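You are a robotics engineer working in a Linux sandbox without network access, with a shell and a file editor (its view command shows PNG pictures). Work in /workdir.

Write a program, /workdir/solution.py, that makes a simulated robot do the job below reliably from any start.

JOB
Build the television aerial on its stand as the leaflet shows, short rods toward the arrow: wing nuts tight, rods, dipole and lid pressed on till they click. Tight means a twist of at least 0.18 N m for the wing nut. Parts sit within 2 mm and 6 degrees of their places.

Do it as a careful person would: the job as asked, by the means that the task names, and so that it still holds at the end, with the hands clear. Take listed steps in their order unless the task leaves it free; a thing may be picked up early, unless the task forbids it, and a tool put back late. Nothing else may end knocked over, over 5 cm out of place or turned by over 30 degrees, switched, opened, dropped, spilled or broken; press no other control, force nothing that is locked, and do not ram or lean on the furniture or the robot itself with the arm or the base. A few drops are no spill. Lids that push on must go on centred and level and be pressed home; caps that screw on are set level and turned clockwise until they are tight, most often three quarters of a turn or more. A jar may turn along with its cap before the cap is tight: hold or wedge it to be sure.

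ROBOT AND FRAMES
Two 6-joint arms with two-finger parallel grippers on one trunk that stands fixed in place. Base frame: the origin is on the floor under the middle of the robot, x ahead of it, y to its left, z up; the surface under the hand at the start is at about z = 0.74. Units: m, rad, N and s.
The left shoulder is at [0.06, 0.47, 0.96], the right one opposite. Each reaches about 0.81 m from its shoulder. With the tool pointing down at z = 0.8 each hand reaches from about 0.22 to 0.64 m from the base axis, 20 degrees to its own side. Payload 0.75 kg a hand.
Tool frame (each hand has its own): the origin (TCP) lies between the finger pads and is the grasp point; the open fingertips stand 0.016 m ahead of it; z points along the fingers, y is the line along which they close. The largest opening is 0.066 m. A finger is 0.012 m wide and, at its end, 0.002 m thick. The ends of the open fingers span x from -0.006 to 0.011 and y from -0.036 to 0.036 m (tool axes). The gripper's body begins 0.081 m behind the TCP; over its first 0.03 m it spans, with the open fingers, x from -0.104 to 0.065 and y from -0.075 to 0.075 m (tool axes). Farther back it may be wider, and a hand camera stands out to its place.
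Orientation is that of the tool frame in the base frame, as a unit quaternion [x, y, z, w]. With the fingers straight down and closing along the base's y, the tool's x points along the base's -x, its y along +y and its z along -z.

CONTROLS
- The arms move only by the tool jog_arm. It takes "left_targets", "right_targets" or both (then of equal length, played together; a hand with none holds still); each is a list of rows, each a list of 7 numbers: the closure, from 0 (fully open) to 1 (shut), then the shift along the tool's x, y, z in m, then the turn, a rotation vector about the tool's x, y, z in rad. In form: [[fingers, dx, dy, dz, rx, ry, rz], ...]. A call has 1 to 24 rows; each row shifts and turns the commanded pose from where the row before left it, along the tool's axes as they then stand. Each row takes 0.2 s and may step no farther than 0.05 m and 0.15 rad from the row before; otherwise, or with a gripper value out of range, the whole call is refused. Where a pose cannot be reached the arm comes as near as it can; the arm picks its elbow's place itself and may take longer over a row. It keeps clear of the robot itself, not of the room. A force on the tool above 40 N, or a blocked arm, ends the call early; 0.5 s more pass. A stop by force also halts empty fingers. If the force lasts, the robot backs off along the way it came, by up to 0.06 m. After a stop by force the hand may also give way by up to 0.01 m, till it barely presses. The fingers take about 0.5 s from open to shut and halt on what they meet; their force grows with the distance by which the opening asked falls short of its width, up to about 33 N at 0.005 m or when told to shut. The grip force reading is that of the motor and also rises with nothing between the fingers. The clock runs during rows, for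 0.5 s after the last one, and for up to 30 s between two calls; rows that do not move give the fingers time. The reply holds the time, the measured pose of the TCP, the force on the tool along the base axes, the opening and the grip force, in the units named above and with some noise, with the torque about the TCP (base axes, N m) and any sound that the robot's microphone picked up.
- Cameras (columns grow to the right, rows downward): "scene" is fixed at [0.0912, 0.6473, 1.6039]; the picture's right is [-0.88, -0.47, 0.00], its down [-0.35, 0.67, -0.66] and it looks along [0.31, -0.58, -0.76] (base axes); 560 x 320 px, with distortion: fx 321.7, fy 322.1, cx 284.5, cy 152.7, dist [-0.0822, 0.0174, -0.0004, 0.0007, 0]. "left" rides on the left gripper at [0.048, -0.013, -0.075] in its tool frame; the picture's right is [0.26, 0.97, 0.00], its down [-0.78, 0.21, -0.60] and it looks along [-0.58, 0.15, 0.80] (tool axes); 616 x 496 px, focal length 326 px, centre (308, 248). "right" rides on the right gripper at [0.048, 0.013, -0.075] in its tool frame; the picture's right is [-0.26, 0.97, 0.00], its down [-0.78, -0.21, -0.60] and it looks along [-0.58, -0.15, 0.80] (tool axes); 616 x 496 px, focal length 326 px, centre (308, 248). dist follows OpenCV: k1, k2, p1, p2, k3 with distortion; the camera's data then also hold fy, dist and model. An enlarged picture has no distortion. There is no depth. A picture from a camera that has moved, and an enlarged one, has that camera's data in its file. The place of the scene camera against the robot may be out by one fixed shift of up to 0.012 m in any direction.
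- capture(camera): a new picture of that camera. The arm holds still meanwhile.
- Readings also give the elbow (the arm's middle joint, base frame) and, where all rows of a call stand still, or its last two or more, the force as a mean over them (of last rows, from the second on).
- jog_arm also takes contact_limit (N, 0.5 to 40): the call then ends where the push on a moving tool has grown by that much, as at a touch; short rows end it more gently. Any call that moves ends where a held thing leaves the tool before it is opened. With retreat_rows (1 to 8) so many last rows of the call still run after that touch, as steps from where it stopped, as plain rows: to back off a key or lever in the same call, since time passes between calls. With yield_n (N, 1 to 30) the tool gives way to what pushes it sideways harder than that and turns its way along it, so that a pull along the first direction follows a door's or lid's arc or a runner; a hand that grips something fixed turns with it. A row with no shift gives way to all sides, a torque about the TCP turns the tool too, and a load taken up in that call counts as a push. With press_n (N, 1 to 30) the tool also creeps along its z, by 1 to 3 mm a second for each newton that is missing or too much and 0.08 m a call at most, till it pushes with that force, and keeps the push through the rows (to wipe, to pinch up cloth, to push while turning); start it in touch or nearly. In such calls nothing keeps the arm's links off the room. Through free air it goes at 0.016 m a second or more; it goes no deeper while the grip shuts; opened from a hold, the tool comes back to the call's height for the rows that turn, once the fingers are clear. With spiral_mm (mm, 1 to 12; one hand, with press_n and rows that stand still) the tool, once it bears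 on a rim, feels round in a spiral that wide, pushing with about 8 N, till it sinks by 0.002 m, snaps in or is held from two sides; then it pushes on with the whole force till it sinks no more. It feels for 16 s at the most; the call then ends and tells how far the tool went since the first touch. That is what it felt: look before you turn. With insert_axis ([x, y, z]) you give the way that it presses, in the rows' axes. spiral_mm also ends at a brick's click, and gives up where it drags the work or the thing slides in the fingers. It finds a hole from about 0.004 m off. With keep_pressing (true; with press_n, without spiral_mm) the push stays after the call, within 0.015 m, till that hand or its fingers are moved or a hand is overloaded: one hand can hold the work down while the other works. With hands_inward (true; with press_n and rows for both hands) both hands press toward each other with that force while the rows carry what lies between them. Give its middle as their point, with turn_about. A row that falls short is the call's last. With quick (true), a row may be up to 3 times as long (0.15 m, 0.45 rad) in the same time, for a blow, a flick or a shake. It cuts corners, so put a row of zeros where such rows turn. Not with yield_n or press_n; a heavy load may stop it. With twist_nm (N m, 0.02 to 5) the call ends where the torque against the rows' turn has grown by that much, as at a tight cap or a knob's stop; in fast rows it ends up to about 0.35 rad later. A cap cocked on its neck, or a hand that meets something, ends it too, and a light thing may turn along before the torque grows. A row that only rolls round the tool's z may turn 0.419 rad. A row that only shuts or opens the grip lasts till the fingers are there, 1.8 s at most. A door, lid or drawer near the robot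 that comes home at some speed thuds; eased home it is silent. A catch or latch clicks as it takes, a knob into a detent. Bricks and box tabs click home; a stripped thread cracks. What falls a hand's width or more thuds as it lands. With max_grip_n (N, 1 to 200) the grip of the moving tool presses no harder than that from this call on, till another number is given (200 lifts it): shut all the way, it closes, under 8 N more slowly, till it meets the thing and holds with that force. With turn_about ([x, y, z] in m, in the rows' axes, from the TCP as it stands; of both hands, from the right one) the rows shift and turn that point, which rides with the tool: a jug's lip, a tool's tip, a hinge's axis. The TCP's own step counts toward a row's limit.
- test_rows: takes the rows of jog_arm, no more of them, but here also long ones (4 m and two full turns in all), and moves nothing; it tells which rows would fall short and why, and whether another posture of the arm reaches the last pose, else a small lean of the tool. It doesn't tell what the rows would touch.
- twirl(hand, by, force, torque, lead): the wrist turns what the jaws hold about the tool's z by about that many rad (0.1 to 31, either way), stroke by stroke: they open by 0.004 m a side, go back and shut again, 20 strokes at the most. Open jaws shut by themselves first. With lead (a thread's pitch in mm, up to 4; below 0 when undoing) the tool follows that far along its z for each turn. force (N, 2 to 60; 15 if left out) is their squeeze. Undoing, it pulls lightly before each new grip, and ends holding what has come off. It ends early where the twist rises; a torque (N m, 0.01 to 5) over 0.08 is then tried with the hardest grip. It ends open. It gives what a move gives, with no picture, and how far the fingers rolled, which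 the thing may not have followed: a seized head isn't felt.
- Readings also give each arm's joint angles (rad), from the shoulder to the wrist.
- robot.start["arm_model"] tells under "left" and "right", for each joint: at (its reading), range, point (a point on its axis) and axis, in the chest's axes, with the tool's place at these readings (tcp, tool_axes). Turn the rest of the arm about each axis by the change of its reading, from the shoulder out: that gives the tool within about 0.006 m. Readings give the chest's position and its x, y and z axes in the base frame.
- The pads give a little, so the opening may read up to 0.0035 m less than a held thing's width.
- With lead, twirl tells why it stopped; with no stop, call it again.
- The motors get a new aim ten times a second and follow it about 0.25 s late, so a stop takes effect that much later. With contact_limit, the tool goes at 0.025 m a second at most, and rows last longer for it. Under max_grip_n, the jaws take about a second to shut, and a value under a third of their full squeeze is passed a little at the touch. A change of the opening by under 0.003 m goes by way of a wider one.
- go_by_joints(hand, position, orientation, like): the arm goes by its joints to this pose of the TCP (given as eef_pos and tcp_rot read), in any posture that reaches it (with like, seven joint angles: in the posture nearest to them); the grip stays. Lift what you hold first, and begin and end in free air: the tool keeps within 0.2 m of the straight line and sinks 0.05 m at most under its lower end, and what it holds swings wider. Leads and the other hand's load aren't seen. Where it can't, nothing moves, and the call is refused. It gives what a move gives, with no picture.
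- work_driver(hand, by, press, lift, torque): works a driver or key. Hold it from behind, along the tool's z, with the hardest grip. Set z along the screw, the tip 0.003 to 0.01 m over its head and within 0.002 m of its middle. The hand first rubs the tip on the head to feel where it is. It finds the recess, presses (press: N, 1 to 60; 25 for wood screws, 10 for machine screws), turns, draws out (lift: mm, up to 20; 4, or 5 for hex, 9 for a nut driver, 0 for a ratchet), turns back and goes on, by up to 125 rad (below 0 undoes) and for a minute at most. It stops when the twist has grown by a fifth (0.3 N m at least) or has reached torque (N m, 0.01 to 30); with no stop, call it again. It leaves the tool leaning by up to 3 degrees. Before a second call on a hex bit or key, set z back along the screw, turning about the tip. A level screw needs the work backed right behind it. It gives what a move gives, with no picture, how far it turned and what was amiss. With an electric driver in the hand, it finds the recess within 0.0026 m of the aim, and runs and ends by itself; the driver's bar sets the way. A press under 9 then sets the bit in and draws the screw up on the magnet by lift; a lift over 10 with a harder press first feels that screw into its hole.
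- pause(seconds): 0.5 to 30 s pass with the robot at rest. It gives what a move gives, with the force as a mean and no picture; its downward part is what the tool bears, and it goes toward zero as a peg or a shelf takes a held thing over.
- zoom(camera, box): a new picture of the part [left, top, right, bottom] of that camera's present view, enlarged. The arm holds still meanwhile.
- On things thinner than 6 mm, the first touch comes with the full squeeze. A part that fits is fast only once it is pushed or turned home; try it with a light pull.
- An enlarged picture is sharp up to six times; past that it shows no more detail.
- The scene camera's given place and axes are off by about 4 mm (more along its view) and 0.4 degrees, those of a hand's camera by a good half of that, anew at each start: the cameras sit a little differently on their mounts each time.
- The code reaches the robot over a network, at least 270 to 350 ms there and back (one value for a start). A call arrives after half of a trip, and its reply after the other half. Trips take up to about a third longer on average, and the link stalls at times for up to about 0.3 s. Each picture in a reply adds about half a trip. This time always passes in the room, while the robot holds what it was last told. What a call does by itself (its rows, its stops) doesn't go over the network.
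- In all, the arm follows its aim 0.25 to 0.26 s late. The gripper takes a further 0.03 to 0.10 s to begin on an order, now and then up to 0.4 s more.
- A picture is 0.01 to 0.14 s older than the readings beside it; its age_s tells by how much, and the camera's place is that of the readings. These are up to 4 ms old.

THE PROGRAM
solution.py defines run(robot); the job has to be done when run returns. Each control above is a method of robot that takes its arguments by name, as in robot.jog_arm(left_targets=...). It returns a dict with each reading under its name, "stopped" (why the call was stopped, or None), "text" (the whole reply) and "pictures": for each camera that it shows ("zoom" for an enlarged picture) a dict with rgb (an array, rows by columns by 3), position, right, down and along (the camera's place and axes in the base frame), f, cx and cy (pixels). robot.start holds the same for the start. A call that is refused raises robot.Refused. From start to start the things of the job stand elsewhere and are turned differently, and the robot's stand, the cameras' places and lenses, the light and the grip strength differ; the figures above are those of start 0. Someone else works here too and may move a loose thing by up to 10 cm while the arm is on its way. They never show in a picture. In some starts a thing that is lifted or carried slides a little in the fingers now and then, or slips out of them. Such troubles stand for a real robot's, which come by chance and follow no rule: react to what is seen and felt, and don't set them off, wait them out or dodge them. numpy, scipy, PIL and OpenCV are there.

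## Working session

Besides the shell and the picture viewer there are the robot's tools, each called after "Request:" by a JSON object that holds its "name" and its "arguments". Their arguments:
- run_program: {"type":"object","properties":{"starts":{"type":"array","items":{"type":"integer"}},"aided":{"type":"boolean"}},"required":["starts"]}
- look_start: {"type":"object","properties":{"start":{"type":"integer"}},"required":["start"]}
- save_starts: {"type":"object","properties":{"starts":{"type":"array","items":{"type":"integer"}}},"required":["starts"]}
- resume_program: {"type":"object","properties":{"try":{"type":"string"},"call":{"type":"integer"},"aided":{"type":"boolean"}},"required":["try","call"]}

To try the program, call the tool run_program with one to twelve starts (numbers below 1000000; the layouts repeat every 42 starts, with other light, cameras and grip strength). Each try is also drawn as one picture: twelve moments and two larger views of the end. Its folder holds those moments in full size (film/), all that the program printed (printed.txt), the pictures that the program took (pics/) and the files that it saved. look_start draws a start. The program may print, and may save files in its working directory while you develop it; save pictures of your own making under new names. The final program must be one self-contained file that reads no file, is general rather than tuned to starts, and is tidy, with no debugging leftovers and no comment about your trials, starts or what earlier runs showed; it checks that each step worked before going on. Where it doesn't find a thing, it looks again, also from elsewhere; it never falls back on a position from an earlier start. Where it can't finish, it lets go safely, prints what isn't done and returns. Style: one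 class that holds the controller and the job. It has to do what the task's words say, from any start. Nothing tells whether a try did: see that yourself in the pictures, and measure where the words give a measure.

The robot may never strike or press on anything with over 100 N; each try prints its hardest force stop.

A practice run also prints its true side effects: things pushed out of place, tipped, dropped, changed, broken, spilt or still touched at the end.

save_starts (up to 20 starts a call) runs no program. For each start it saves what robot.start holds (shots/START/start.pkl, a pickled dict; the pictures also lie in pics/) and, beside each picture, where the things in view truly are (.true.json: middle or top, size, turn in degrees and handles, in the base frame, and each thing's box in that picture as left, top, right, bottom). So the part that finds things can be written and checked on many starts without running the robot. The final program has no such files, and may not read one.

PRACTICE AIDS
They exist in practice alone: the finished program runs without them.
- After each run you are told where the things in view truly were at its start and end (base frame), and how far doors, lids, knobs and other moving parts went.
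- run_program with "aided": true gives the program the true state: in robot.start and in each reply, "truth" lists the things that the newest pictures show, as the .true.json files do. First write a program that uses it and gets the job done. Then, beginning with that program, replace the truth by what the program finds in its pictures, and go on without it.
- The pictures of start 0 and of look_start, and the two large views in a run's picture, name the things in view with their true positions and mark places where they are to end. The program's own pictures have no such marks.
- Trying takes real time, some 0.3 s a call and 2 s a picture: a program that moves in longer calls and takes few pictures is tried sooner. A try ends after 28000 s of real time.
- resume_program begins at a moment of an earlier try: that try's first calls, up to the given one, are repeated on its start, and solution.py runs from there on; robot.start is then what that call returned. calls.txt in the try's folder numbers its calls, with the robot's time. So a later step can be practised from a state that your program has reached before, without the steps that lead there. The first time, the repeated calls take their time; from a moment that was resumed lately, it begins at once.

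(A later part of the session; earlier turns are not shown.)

```bash
cd /workdir; cat src/f_core.py
```

```text
# ---------------------------------------------------------------- the controller and the job
JOINT_ERRORS = np.array([[0.014, 0.016, 0.02, 0.028, 0.034, 0.034], [0, 0.0015, 0.003, 0.02, 0.02, 0], [0.003] * 6, [0.003] * 6])
WOBBLE = spread(0.8, 0.8, 0.8, 0.18, 0.18, 0.12)
FIT_NOISE = spread(0.12, 0.12, 0.12, 0.1, 0.1, 0.1)
MAT_NOISE = spread(3, 5, 4, 0.5, 0.5, 0.4)
SAG = np.array([0, 0.025, 0.004, 0, 0.002, 0])
PLAY = np.array([0.0024, 0.019, 0.006, 0.0015, 0.003, 0.0024])
STIFFNESS = np.array([300.0, 530, 300, 100, 130, 30])


class AerialBuilder:
    def __init__(self, robot):
        self.robot, self.reply = robot, robot.start
        self.q = {hand: read_joints(robot.start, hand) for hand in HANDS}
        self.aim = {hand: self.q[hand].copy() for hand in HANDS}
        self.play = {hand: np.zeros(6) for hand in HANDS}
        self.closure, self.grip = dict.fromkeys(HANDS, 0.0), dict.fromkeys(HANDS)
        self.lens = {hand: inv(read_pose(robot.start, hand)) @ camera_pose(robot.start['pictures'][hand]) for hand in HANDS}
        self.nodes, self.P = {}, np.zeros((0, 0))
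        self.steps, self.mounted, self.transfers, self.lost_at = list(LEAFLET), [], 0, None
        self.add('mat', None, shift(0.48, 0, MAT), spread(50, 80, 0.3, 0.03, 0.03, 0.5))
        for hand in HANDS:
            self.add(hand + ' base', None, frame(None, SHOULDER[hand]), spread(3, 3, 3, 0.35, 0.35, 0.2))
            self.add(hand + ' arm', hand + ' base', None, JOINT_ERRORS.ravel() + 1e-9, hand=hand, errors=np.zeros((4, 6)))
            self.add(hand + ' wrist', hand + ' arm', np.eye(4), spread(1.2, 1.2, 1.2, 0.3, 0.3, 0.5))
            self.add(hand, hand + ' wrist', np.eye(4), WOBBLE)
            self.add(hand + ' camera', hand, self.lens[hand], spread(1.7, 1.7, 3.2, 0.25, 0.25, 0.25))
            self.find_fingers(hand, make_view(robot.start['pictures'][hand]))

    # ---- the filter: a tree of frames with one covariance
    def add(self, name, parent, T, deviations, **more):
        """Enters a frame, or starts it anew, at T in its parent."""
        size, count = len(self.P), len(deviations)
        at = self.nodes[name].at if name in self.nodes else slice(size, size + count)
        if at.stop > size:
            self.P = np.pad(self.P, (0, count))
        self.P[at], self.P[:, at] = 0, 0
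        self.P[at, at] = np.diag(np.square(deviations))
        kept = vars(self.nodes[name]) if name in self.nodes else {'kind': None}
        self.nodes[name] = Rec(**{**kept, 'parent': parent, 'T': T, 'at': at, **more})

    def joint_errors(self, hand, q):
        terms = np.array([np.ones(6), gravity_load(hand, q), np.sin(q), np.cos(q)])
        return (terms * self.nodes[hand + ' arm'].errors).sum(0), terms

    def chain(self, name):
        """A frame's pose in the base frame, and how each entry of the state nudges it."""
        if name is None:
            return np.eye(4), np.zeros((6, len(self.P)))
        node = self.nodes[name]
        T, J = self.chain(node.parent)
        step, own = node.T, np.eye(6)
        if step is None:
            errors, terms = self.joint_errors(node.hand, self.q[node.hand])
            q = self.q[node.hand] + errors
            step = shift(*-SHOULDER[node.hand]) @ forward(node.hand, q)
            own = np.tile(jacobian(node.hand, q), 4) * terms.ravel()
        J = adjoint(step) @ J
        J[:, node.at] += own
        return T @ step, J

    def pose(self, name):
        node = self.nodes[name]
        if node.T is None:
            return self.chain(name)[0]
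        return node.T if node.parent is None else self.pose(node.parent) @ node.T

    def relative(self, name, base):
        (T, J), (B, K) = self.chain(name), self.chain(base)
        D = inv(B) @ T
        return D, J - adjoint(D) @ K

    def doubt(self, name, base=None):
        J = self.relative(name, base)[1]
        return np.sqrt(np.diag(J @ self.P @ J.T))

    def update(self, J, H, pull):
        """Takes in a measurement of the nudge J, given by its information H and information vector."""
        gain = self.P @ J.T @ np.linalg.inv(np.eye(len(H)) + H @ J @ self.P @ J.T)
        change = gain @ pull
        self.P -= gain @ H @ J @ self.P
        self.P = (self.P + self.P.T) / 2
        for node in self.nodes.values():
            if node.T is None:
                node.errors = node.errors + change[node.at].reshape(4, 6)
            else:
                node.T = nudge(node.T, change[node.at])

    def absorb(self, J, cover, found, noise=FIT_NOISE):
        damp = np.linalg.inv(np.eye(6) + found.H @ np.diag(noise ** 2))
        self.update(J, damp @ found.H, damp @ (found.H + np.linalg.inv(cover)) @ found.away)

    def tie(self, name, base, T, deviations):
        """Takes in that a frame lies at T in another, within deviations along T's axes."""
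        D, J = self.relative(name, base)
        H = np.diag(1 / np.square(deviations))
        self.update(J, H, H @ offset(D, T))

    def loosen(self, name, deviations):
        at = self.nodes[name].at
        self.P[at, at] += np.diag(np.square(deviations))

    def attach(self, name, parent):
        node = self.nodes[name]
        node.T, J = self.relative(name, parent)
        node.parent = parent
        self.P[node.at] = J @ self.P
        self.P[:, node.at] = self.P @ J.T

    def note_joints(self, hand, q):
        """Follows the arm to q; what the model of its errors leaves over fades along the way."""
        node, kept = self.nodes[hand], np.exp(-norm(q - self.q[hand]) / 0.8 - 0.01)
        self.q[hand], node.T = q, nudge(np.eye(4), kept * offset(np.eye(4), node.T))
        self.P[node.at] *= kept
        self.P[:, node.at] *= kept
        self.loosen(hand, WOBBLE * np.sqrt(1 - kept ** 2))

    def joints_for(self, hand, T, margin=0.0):
        """The joint readings at which the tool truly is at T, or None."""
        tool = self.nodes[hand + ' wrist'].T @ self.nodes[hand].T
        q = inverse(hand, shift(*SHOULDER[hand]) @ inv(self.nodes[hand + ' base'].T) @ T @ inv(tool), margin)
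        return None if q is None else q - self.joint_errors(hand, q - self.nodes[hand + ' arm'].errors[0])[0]

    # ---- looking
    def width(self, hand):
        return float(self.reply[hand + '_gripper_width'])

    def find_fingers(self, hand, view):
        """Measures the camera's place on the hand by the edges of the fingers."""
        both = assemble([p for s in (-1, 1) for p in finger_shape(s, 500 * self.width(hand))])
        C, J = self.relative(hand, hand + ' camera')
        cover = J @ self.P @ J.T
        found = search(view, both, C, cover)
        if found and found.score > 0.2:
            self.absorb(J, cover, found)

    def picture(self, hand, point=None, half=None):
        """A new view of the hand's camera; with a point (base frame), enlarged to half that far around it."""
        if point is None:
            picture = self.robot.capture(camera=hand)['pictures'][hand]
        else:
            whole = make_view(self.robot.start['pictures'][hand])
            p = move(inv(self.pose(hand + ' camera')), point)
            reach = np.clip(whole.f * half / p[2] / whole.size[1], 1 / 11, 0.5) * whole.size
            middle = np.clip(project(whole, p), reach, whole.size - reach)
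            picture = self.robot.zoom(camera=hand, box=[int(v) for v in (*(middle - reach), *(middle + reach))])['pictures']['zoom']
        self.note_joints(hand, joints_at(hand, self.q[hand], camera_pose(picture) @ inv(self.lens[hand])))
        return self.view_of(hand, picture)

    def view_of(self, hand, picture):
        view, eye = make_view(picture), inv(self.nodes[hand + ' camera'].T)
        view.hand, view.camera = hand, hand + ' camera'
        view.q, view.width = self.q[hand].copy(), self.width(hand)  # dev
        view.fingers = [(FINGERS[s], eye @ shift(y=s * self.width(hand) / 2)) for s in (-1, 1)]
        return view

    def blockers(self, view, name=None):
        """All but the named part that may stand in the way of a view."""
        eye = inv(self.pose(view.camera))
        return view.fingers + [(SHAPES[kind], eye @ T) for other, (kind, T) in self.layout().items() if other != name]

    def locate(self, view, name, least=0.25, tries=4):
        """Fits a part in a view and takes the fit in if it is good. Returns the fit or None."""
        C, J = self.relative(name, view.camera)
        noise = FIT_NOISE * max(1.0, norm(C[:3, 3]) / 0.13)
        cover = J @ self.P @ J.T + np.diag(noise ** 2)
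        found = search(view, SHAPES[self.nodes[name].kind], C, cover, self.blockers(view, name), tries)
        good = found is not None and found.score >= least and found.odd < 45
        if good:
            self.absorb(J, cover, found, noise)
        self.trace_fit(view, name, found, good)  # dev
        return found if good else None

    # ---- moving
    def call(self, control, **arguments):
        self.reply = getattr(self.robot, control)(**arguments)
        for hand in HANDS:
            q = read_joints(self.reply, hand)
            if norm(q - self.q[hand]) > 0.003:
                self.note_joints(hand, q)
            if self.reply['stopped'] and 'now the measured one' in self.reply['stopped'] and hand + '_targets' in arguments:
                self.aim[hand] = q
        return self.reply

    def command(self, hand, aim):
        """Notes a new aim of the motors, and how far it takes up the play that friction leaves each joint."""
        self.play[hand] = np.clip(self.play[hand] + aim - self.aim[hand], -PLAY, PLAY)
        self.aim[hand] = np.array(aim)

    def rows(self, hand, aims, closure=None):
        """Rows for jog_arm that take the commanded joints through the given ones."""
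        if closure is not None:
            self.closure[hand] = float(np.clip(closure, 0, 1))
        rows, T = [], forward(hand, self.aim[hand])
        for q in aims:
            step = offset(T, forward(hand, q)).round(4)
            rows.append([self.closure[hand], *step.tolist()])
            T = nudge(T, step)
            self.command(hand, joints_at(hand, np.array(q), T))
        return {hand + '_targets': rows}

    def aims_along(self, hand, path):
        """What to command so that the joints follow a path in spite of their friction."""
        aims, aim, play, last = [], self.aim[hand], self.play[hand], self.q[hand]
        for q in path:
            take_up = (np.sign(q - last) * PLAY - play) * np.minimum(np.abs(q - last) / 0.0015, 1)
            if abs(take_up[1]) > 0.012:
                aims.append(aim + 0.8 * take_up)
            aim, play, last = aim + take_up + q - last, play + take_up, q
            aims.append(aim)
        return aims

    def line(self, hand, goal, pace):
        """Joint readings along the straight line from the tool's true pose to the goal."""
        start = self.pose(hand)
        way = offset(start, goal)
        count = int(np.ceil(max(norm(way[:3]) / pace, norm(way[3:]) / 0.08, 1e-6)))
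        return self.through(hand, [nudge(start, way * (k + 1) / count) for k in range(count)])

    def through(self, hand, poses, slight=0.014):
        """Joint readings for true poses of the tool.

        The shoulder has the most friction: where it would turn only slightly, the other joints stand in for it."""
        path = [self.joints_for(hand, T) for T in poses]
        if any(q is None for q in path):
            raise RuntimeError('the place is out of reach')
        if np.abs(np.array(path)[:, 1] - self.q[hand][1]).max() < slight:
            for q in path:
                J = np.diag([1, 1, 1, 0.01, 0.01, 0.01]) @ adjoint(shift(*PAD)) @ jacobian(hand, q)
                q += np.insert(np.linalg.lstsq(np.delete(J, 1, 1), J[:, 1], rcond=None)[0], 1, -1) * (q[1] - self.q[hand][1])
        return path

    def follow(self, hand, path, closure=None, **options):
        """Takes the joints along a path; False if the move was stopped."""
        aims = self.aims_along(hand, path)
        for k in range(0, len(aims), 24):
            if self.call('jog_arm', **self.rows(hand, aims[k:k + 24], closure), **options)['stopped']:
                return False
        return True

    def glide(self, hand, goal, pace=0.012, closure=None, **options):
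        """Moves the tool straight to its goal, pace metres a row."""
        return self.follow(hand, self.line(hand, goal, pace), closure, **options)

    def set_fingers(self, hand, width, **options):
        self.call('jog_arm', **self.rows(hand, [self.aim[hand]], 1 - width / OPENING), **options)

    def settle(self, hand, goal, tolerance=0.0005):
        """Corrects what the last move left over sideways, without rising."""
        for _ in range(3):
            error = move(goal, PAD) - move(self.pose(hand), PAD)
            log('   settle', (error * 1e3).round(1), mm(offset(self.pose(hand), goal))[3:])  # dev
            if norm(error[:2]) < tolerance:
                return
            self.glide(hand, lifted(goal, -max(error[2], 0)))

    def wiggle(self, hand, radius, sink):
        """Takes the fingertips once round a small circle while they sink."""
        T, angles = self.pose(hand), np.linspace(0, 2 * np.pi, 8)
        steps = [(radius * np.cos(a), radius * np.sin(a), -sink * min(1, (k + 1) / 3)) for k, a in enumerate(angles)] + [(0, 0, -sink)]
        return self.follow(hand, self.through(hand, [shift(*step) @ T for step in steps], np.inf))

    def push(self, hand, force):
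        """Makes the motors press down harder by that force, so that the tool does not slide sideways."""
        aim, pressure = self.aim[hand], jacobian(hand, self.q[hand])[:3].T @ (self.pose(hand)[2, :3] * -force) / STIFFNESS
        return self.call('jog_arm', **self.rows(hand, [aim + pressure / 2, aim + pressure]))

    def relax(self, hand, closure=None):
        """Takes the aim of the motors back to where the arm is."""
        self.call('jog_arm', **self.rows(hand, [(self.aim[hand] + self.q[hand] - SAG) / 2, self.q[hand] - SAG], closure))
```

```bash
cd /workdir; cat src/a_base.py src/b_prim.py src/c_parts.py
```

```text
"""Builds the television aerial on its stand, in the order of the leaflet.

The parts are found in the hand cameras' pictures by fitting their edges. One Kalman filter keeps the poses of all
parts together with the errors of both arms, so that each picture also tells where the hand truly is.
"""
import itertools
import math
from types import SimpleNamespace as Rec

import cv2
import numpy as np
from scipy.spatial import cKDTree
from scipy.spatial.transform import Rotation

# ---------------------------------------------------------------- frames
MM, DEG = 1e-3, np.pi / 180
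UP = np.array([0.0, 0.0, 1.0])
DOWN = np.diag([-1.0, 1.0, -1.0])


def rx(a):
    c, s = math.cos(a), math.sin(a)
    return np.array([[1, 0, 0], [0, c, -s], [0, s, c]])


def ry(a):
    c, s = math.cos(a), math.sin(a)
    return np.array([[c, 0, s], [0, 1, 0], [-s, 0, c]])


def rz(a):
    c, s = math.cos(a), math.sin(a)
    return np.array([[c, -s, 0], [s, c, 0], [0, 0, 1]])


def turn(vector):
    return cv2.Rodrigues(np.array(vector, float))[0]


def rotvec(R):
    v = np.array([R[2, 1] - R[1, 2], R[0, 2] - R[2, 0], R[1, 0] - R[0, 1]]) / 2
    s, c = math.sqrt(v @ v), (R[0, 0] + R[1, 1] + R[2, 2] - 1) / 2
    if c < -0.9:
        return Rotation.from_matrix(R).as_rotvec()
    return v * (math.atan2(s, c) / s) if s > 1e-12 else v


def frame(R=None, p=(0, 0, 0)):
    T = np.eye(4)
    if R is not None:
        T[:3, :3] = R
    T[:3, 3] = p
    return T


def shift(x=0.0, y=0.0, z=0.0):
    return frame(None, (x, y, z))


def inv(T):
    return frame(T[:3, :3].T, -T[:3, :3].T @ T[:3, 3])


def norm(v):
    return float(np.linalg.norm(v))


def unit(v):
    return np.asarray(v, float) / norm(v)


def move(T, points):
    return points @ T[:3, :3].T + T[:3, 3]


def nudge(T, x):
    """T after a shift x[:3] and a turn x[3:] in its own axes."""
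    return T @ frame(turn(x[3:]), x[:3])


def offset(T, U):
    """The nudge that takes T to U."""
    D = inv(T) @ U
    return np.concatenate([D[:3, 3], rotvec(D[:3, :3])])


def adjoint(T):
    """Carries a nudge of a frame over to the frame that lies at T in it."""
    R, (x, y, z) = T[:3, :3].T, T[:3, 3]
    A = np.zeros((6, 6))
    A[:3, :3] = A[3:, 3:] = R
    A[:3, 3:] = R @ np.array([[0, z, -y], [-z, 0, x], [y, -x, 0]])
    return A


def spread(*values):
    """Six standard deviations from mm and degrees."""
    return np.array(values, float) * [MM, MM, MM, DEG, DEG, DEG]


def heading(T):
    return math.atan2(T[1, 0] - T[0, 1], T[0, 0] + T[1, 1])


def tilt(T):
    return math.acos(min(1.0, max(-1.0, T[2, 2])))


def wrap(angle, period=2 * np.pi):
    return (angle + period / 2) % period - period / 2


def tool_axes(yaw, pitch=0.0, roll=0.0):
    """Fingers down and closing along y, then leaned about that line (pitch), across it (roll) and turned."""
    return rz(yaw) @ rx(roll) @ ry(-pitch) @ DOWN


def lifted(T, height):
    return shift(z=height) @ T


def backed(T, distance):
    return T @ shift(z=-distance)


def turned(T, vector, point):
    """T turned about a point, both in the base frame."""
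    R = turn(vector)
    return frame(R, point - R @ point) @ T


# ---------------------------------------------------------------- the arms
HANDS = ('left', 'right')
OTHER = {'left': 'right', 'right': 'left'}
SIDE = {'left': 1.0, 'right': -1.0}
SHOULDER = {hand: np.array([0.06, 0.47 * side, 0.96]) for hand, side in SIDE.items()}
LOWEST = np.array([-3.0, -1.75, 0.40, -3.0, 0.25, -2.98])
HIGHEST = np.array([3.0, 1.22, 3.0, 3.0, 2.14, 2.98])
LINKS = ((0, 0, 0), (0, 0, 0), (0.0595, 0, 0.3), (0, 0, 0.2), (0, 0, 0.1), (0, 0, 0.1998))
MASSES = (0.0, 0.8, 0.35, 0.4, 0.1, 0.6)
MASS_PLACES = np.array([(0, 0, 0), (0.02, 0, 0.2), (0, 0, 0.1), (0, 0, 0.05), (0, 0, 0.05), (0, 0, -0.075)])
OPENING = 0.066
PAD = np.array([3.5, 0, 12]) * MM


def links(hand, q):
    """The frame of each link in the base frame, the tool's last, and the joints' axes."""
    T, frames, axes = frame(None, SHOULDER[hand]), [], []
    for i, link in enumerate(LINKS):
        rolls = i in (0, 3, 5)
        T = T @ frame(rz(-SIDE[hand] * q[i]) if rolls else ry(q[i]), link)
        frames.append(T)
        axes.append(-SIDE[hand] * T[:3, 2] if rolls else T[:3, 1])
    return np.array(frames), np.array(axes)


def forward(hand, q):
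    return links(hand, q)[0][-1]


def jacobian(hand, q):
    """The tool's nudge for a turn of each joint."""
    frames, axes = links(hand, q)
    R = frames[-1, :3, :3]
    return np.hstack([np.cross(axes, frames[-1, :3, 3] - frames[:, :3, 3]) @ R, axes @ R]).T


def gravity_load(hand, q):
    frames, axes = links(hand, q)
    places = np.einsum('kij,kj->ki', frames[:, :3, :3], MASS_PLACES) + frames[:, :3, 3]
    moments = [(np.array(MASSES[i:]) @ (places[i:] - frames[i, :3, 3])) for i in range(6)]
    return (np.cross(moments, -9.8 * UP) * axes).sum(1)


def inverse(hand, T, margin=0.0):
    """Joint angles with the elbow up for a tool pose, or None."""
    x, y, z = T[:3, 3] - 0.1998 * T[:3, 2] - SHOULDER[hand]
    upper, bend = math.hypot(0.0595, 0.3), math.atan2(0.0595, 0.3)
    cosine = (x * x + y * y + z * z - upper ** 2 - 0.09) / (0.6 * upper)
    if abs(cosine) > 1:
        return None
    waist, elbow = math.atan2(y, x), math.acos(cosine)
    shoulder = math.atan2(math.hypot(x, y), z) - math.atan2(0.3 * math.sin(elbow), upper + 0.3 * cosine) - bend
    M, s = (rz(waist) @ ry(shoulder + elbow + bend)).T @ T[:3, :3], -SIDE[hand]
    q = np.array([s * waist, shoulder, elbow + bend, s * math.atan2(M[1, 2], M[0, 2]), tilt(M), s * math.atan2(M[2, 1], -M[2, 0])])
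    return q if (q >= LOWEST + margin).all() and (q <= HIGHEST - margin).all() else None


def read_pose(reply, hand):
    return frame(Rotation.from_quat(reply[hand + '_tcp_rot']).as_matrix(), reply[hand + '_eef_pos'])


def joints_at(hand, q, T):
    """The joint angles near q that give the tool pose T."""
    for _ in range(2):
        q = q + np.linalg.lstsq(jacobian(hand, q), offset(forward(hand, q), T), rcond=1e-3)[0]
    return q


def read_joints(reply, hand):
    """Joint angles from the coarse joint readings, made finer by the tool's pose."""
    q = np.delete(np.array(reply[hand + '_joint angles'], float), 2)
    weight = 1 / np.array([1e-4, 1e-4, 1e-4, 8e-4, 8e-4, 8e-4])
    J = jacobian(hand, q) * weight[:, None]
    return q + np.linalg.solve(J.T @ J + np.eye(6) / 8e-4 ** 2, J.T @ (weight * offset(forward(hand, q), read_pose(reply, hand))))


def camera_pose(picture):
    u, _, v = np.linalg.svd(np.array([picture['right'], picture['down'], picture['along']], float).T)
    return frame(u @ v, picture['position'])


# ---------------------------------------------------------------- shapes (drawn in mm, kept in m)
AXES = {'z': np.eye(3), 'y': np.eye(3)[:, [0, 2, 1]], 'x': np.eye(3)[:, [1, 2, 0]]}


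def edge(a, b, n1, n2, r=0.0, w=1.0, vague=0.12):
    """An edge from a to b between faces with these normals: its rounding, its weight and how vaguely pictures show it."""
    return np.concatenate([np.multiply(a, 1e-3), np.multiply(b, 1e-3), n1, n2, [r * 1e-3, w, vague * 1e-3]])


def prism(poly, lo, hi, axis='z', r=0.0, w=1.0):
    """A convex outline drawn out along an axis, with its edges rounded by r."""
    M, P = AXES[axis], np.array(poly, float)
    D = np.roll(P, -1, 0) - P
    N = np.c_[D[:, 1], -D[:, 0]] / np.linalg.norm(D, axis=1)[:, None]
    N *= np.sign(N[0] @ (P[0] - P.mean(0)))
    B = np.roll(N, 1, 0)
    Q = P - r * (N + B) / (1 + (N * B).sum(1))[:, None]
    at, ez, edges = (lambda p, z: M @ [p[0], p[1], z]), M[:, 2], []
    for i in range(len(P)):
        j, n = (i + 1) % len(P), at(N[i], 0)
        edges += [edge(at(Q[i], lo + r), at(Q[j], lo + r), n, -ez, r, w), edge(at(Q[i], hi - r), at(Q[j], hi - r), n, ez, r, w),
                  edge(at(Q[i], lo + r), at(Q[i], hi - r), n, at(B[i], 0), r, w)]
    planes = [np.append(at(n, 0), n @ p * 1e-3) for n, p in zip(N, P)] + [np.append(ez, hi * 1e-3), np.append(-ez, -lo * 1e-3)]
    corners = np.array([at(p, z) for p in P for z in (lo, hi)]) * 1e-3
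    return [Rec(edges=edges if w else [], planes=np.array(planes), corners=corners, slack=0.45e-3 * r + 1e-4)]


def box(x0, x1, y0, y1, z0, z1, r=0.0, w=1.0):
    return prism([(x0, y0), (x1, y0), (x1, y1), (x0, y1)], z0, z1, 'z', r, w)


def loft(low, high, w=1.0):
    """The solid between two level rectangles, each given as x0, x1, y0, y1, z."""
    A, B = [np.array([[x0, y0, z], [x1, y0, z], [x1, y1, z], [x0, y1, z]], float) for x0, x1, y0, y1, z in (low, high)]
    middle = (A.mean(0) + B.mean(0)) / 2
    outward = lambda n, p: unit(n) * np.sign(n @ (p - middle))
    N = [outward(np.cross(A[(i + 1) % 4] - A[i], B[i] - A[i]), A[i]) for i in range(4)]
    ez, edges = outward(np.array([0, 0, 1.0]), B[0]), []
    for i in range(4):
        j = (i + 1) % 4
        edges += [edge(A[i], A[j], N[i], -ez, 0, w), edge(B[i], B[j], N[i], ez, 0, w), edge(A[i], B[i], N[i], N[i - 1], 0, w)]
    planes = [np.append(n, n @ p * 1e-3) for n, p in zip(N + [ez, -ez], list(A) + [B[0], A[0]])]
    return [Rec(edges=edges if w else [], planes=np.array(planes), corners=np.vstack([A, B]) * 1e-3, slack=1e-4)]


def spokes(axis, n):
    u = unit(np.cross(axis, [0.8, 0.6, 0] if abs(axis[2]) > 0.5 else [0, 0, 1]))
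    a = np.arange(n + 1) * 2 * np.pi / n
    return np.outer(np.cos(a), u) + np.outer(np.sin(a), np.cross(axis, u))


def ring(centre, radius, axis=(0, 0, 1), w=1.0, rim=False):
    """A circle on a face, or (rim) the end of a cylinder."""
    axis = np.array(axis, float)
    S = spokes(axis, 16)
    edges = [edge(centre + 1.013 * radius * a, centre + 1.013 * radius * b, axis, unit(a + b) if rim else axis, 0, w) for a, b in zip(S, S[1:])]
    return [Rec(edges=edges, planes=None)]


def tube(a, b, radius, w=1.0, ends=(1, 1), vague=0.12):
    a, b = np.array(a, float), np.array(b, float)
    d, zero = unit(b - a), np.zeros(3)
    S = spokes(d, 8)[:8]
    planes = [np.append(s, (s @ a + radius) * 1e-3) for s in S] + [np.append(d, d @ b * 1e-3), np.append(-d, -d @ a * 1e-3)]
    out = [Rec(edges=[edge(p, q, zero, zero, radius, w, vague) for p, q in ((a, b), (b, a))], planes=np.array(planes),
               corners=np.vstack([a + radius * S, b + radius * S]) * 1e-3, slack=0.1e-3 * radius + 1e-4)]
    for p, n, weight in ((a, -d, ends[0]), (b, d, ends[1])):
        if weight:
            out += ring(p, radius, n, w * weight, True)
    return out


def outline(points, normal=(0, 0, 1), w=1.0):
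    return [Rec(edges=[edge(a, b, normal, normal, 0, w) for a, b in zip(points, points[1:] + points[:1])], planes=None)]


def assemble(pieces):
    solids = [p for p in pieces if p.planes is not None]
    planes = np.zeros((len(solids), max([len(p.planes) for p in solids] + [1]), 4))
    planes[..., 3] = 1.0
    for row, p in zip(planes, solids):
        row[:len(p.planes)] = p.planes - [0, 0, 0, p.slack]
    return Rec(edges=np.array([e for p in pieces for e in p.edges]).reshape(-1, 15), planes=planes, solids=solids,
               corners=np.vstack([p.corners for p in solids]))


def legs(length, height):
    """The two legs of a clip, which straddle the boom."""
    return [p for s in (-1, 1) for p in prism([(s * 11.1, 0), (s * 9.7, 0), (s * 7.9, 1.6), (s * 7.9, height), (s * 11.1, height)],
                                              -length, length, 'x', w=0.6)]


def stud(x, foot, top):
    return tube((x, 0, foot), (x, 0, top - 1), 2.8, ends=(0.5, 0)) + ring((x, 0, top), 2.0, rim=True)


def rod_shape(half):
    return (box(-7, 7, -11.1, 11.1, 9.1, 23, 1.3, w=2) + legs(7, 9.1)
            + [p for s in (-1, 1) for p in tube((0, s * 11.1, 16), (0, s * half, 16), 4.7, ends=(1, 2), vague=1.2)])


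def stand_shape():
    arrow = [(89.6, -9.2), (124.6, -9.2), (124.6, -22.4), (155, 0), (124.6, 22.4), (124.6, 9.2), (89.6, 9.2)]
    return (box(-170, 170, -42.5, 42.5, 0, 8.5, 2) + tube((-10.1, 0, 8.5), (-10.1, 0, 79.8), 12.4, ends=(0.5, 0))
            + box(-50.2, 30, -13.3, 13.3, 79.8, 85.8, 1.8) + stud(-35.1, 85.8, 112) + stud(14.9, 85.8, 112)
            + outline([(x, y, 8.6) for x, y in arrow]))


def boom_shape(sides=1.0):
    holes = [ring((x, 0, 15), 3.35 if abs(x) == 25 else 2.37, w=3) for x in (-125, -68, -25, 25, 70, 125, 180, 235, 290)]
    ends = [outline([(x, -7.5, 15), (x, 7.5, 15)]) for x in (-279.5, 305.5)] if sides < 1 else []
    return box(-279.5, 305.5, -7.5, 7.5, 0, 15, w=sides) + stud(-265, 15, 28) + sum(holes + ends, [])


def clamp_shape():
    return (box(-38, 38, -11, 11, 9, 12) + box(-38, 38, -11, -7.9, 0, 9) + box(-38, 38, 7.9, 11, 0, 9)
            + ring((25, 0, 12), 3.5) + ring((-25, 0, 12), 3.5))


def nut_shape():
    wing = [(5.3, 0), (12.25, 4.5), (16, 12.2), (14.5, 19), (9.35, 19), (5.3, 9.5)]
    return (tube((0, 0, 0), (0, 0, 9), 7.26) + ring((0, 0, 9), 3.3) + ring((0, 0, 0), 3.3, (0, 0, -1))
            + [p for s in (-1, 1) for p in prism([(s * x, z) for x, z in wing], -1.5, 1.5, 'y')])


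def bracket_shape():
    pieces = box(-24.6, 25.4, -7.4, 7.4, 9.5, 13) + ring((-44.5, 0, 13), 3.5, w=2)
    for x0, x1 in ((-55.5, -24.6), (25.4, 43.3)):
        pieces += box(x0, x1, -11, 11, 9.5, 13) + box(x0, x1, -11, -8.1, 0, 9.5) + box(x0, x1, 8.1, 11, 0, 9.5)
    for x, top in STEPS:
        pieces += box(x - 12, x + 12, -7.4, 7.4, top - 12, top) + ring((x, 0, top), 2.4, w=2)
        if top > 25:
            pieces += box(x - 12, x - 7, -7, 7, 13, top - 12)
    return pieces


def dipole_shape():
    pieces = (box(-22.3, 22.3, -27, 27, 14.8, 22, 2.7) + box(-18.5, 18.5, -23.5, 23.5, 22, 28) + legs(20, 14.8)
              + outline([(14.5, 19.5, 28), (-14.5, 19.5, 28), (-14.5, -19.5, 28), (14.5, -19.5, 28)]))
    for s in (-1, 1):
        bow = [(16.45 * np.cos(a), s * (108 + 16.45 * np.sin(a)), 17.25) for a in np.linspace(0, np.pi, 5)]
        path = [(16.45, s * 27, 17.25)] + bow + [(-16.45, s * 27, 17.25)]
        for a, b in zip(path, path[1:]):
            pieces += tube(a, b, 2.85, ends=(0, 0), vague=0.6)
    return pieces


def balun_shape():
    return box(-14, 14, -19, 19, 0, 1.3) + box(-8, 8, -10.6, 10.6, -2, 20, 3.4) + ring((0, 14.2, 1.5), 3) + ring((0, -14.2, 1.5), 3)


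def finger_shape(s, apart=0.0):
    """A finger in the tool's frame, on side s and that many mm from the middle."""
    tip, root, knuckle, carrier = [(x0, x1, s * (apart + y0), s * (apart + y1), z) for x0, x1, y0, y1, z in (
        (-1.5, 8.6, 0.2, 1.7, 15.7), (-17.5, 17.5, 4.5, 22.2, -30), (-27, 29, 3, 25, -42), (-33, 29, 4, 25, -62))]
    return loft(tip, root) + loft(root, knuckle, w=0) + loft(knuckle, carrier, w=0)


STEPS = ((-4.5, 25), (19.5, 59), (43.4, 93))
ROD_LENGTHS = {'reflector': 139, 'red': 84, 'yellow': 74, 'green': 64}
SHAPES = {kind: assemble(pieces) for kind, pieces in {
    'stand': stand_shape(), 'boom': boom_shape(), 'clamp': clamp_shape(), 'nut': nut_shape(), 'bracket': bracket_shape(),
    'dipole': dipole_shape(), 'balun': balun_shape(), 'lid': box(-22, 22, -27, 27, 0, 24, 1),
    **{kind: rod_shape(half) for kind, half in ROD_LENGTHS.items()}}.items()}
FINGERS = {s: assemble(finger_shape(s)) for s in (-1, 1)}
TABLE, MAT, MAT_SIZE = 0.740, 0.747, np.array([0.36, 0.9])
MAT_SHAPE = assemble(box(-180, 180, -450, 450, -2, 0))
SINGLE = ('stand', 'boom', 'clamp', 'bracket', 'dipole', 'balun', 'lid')
```

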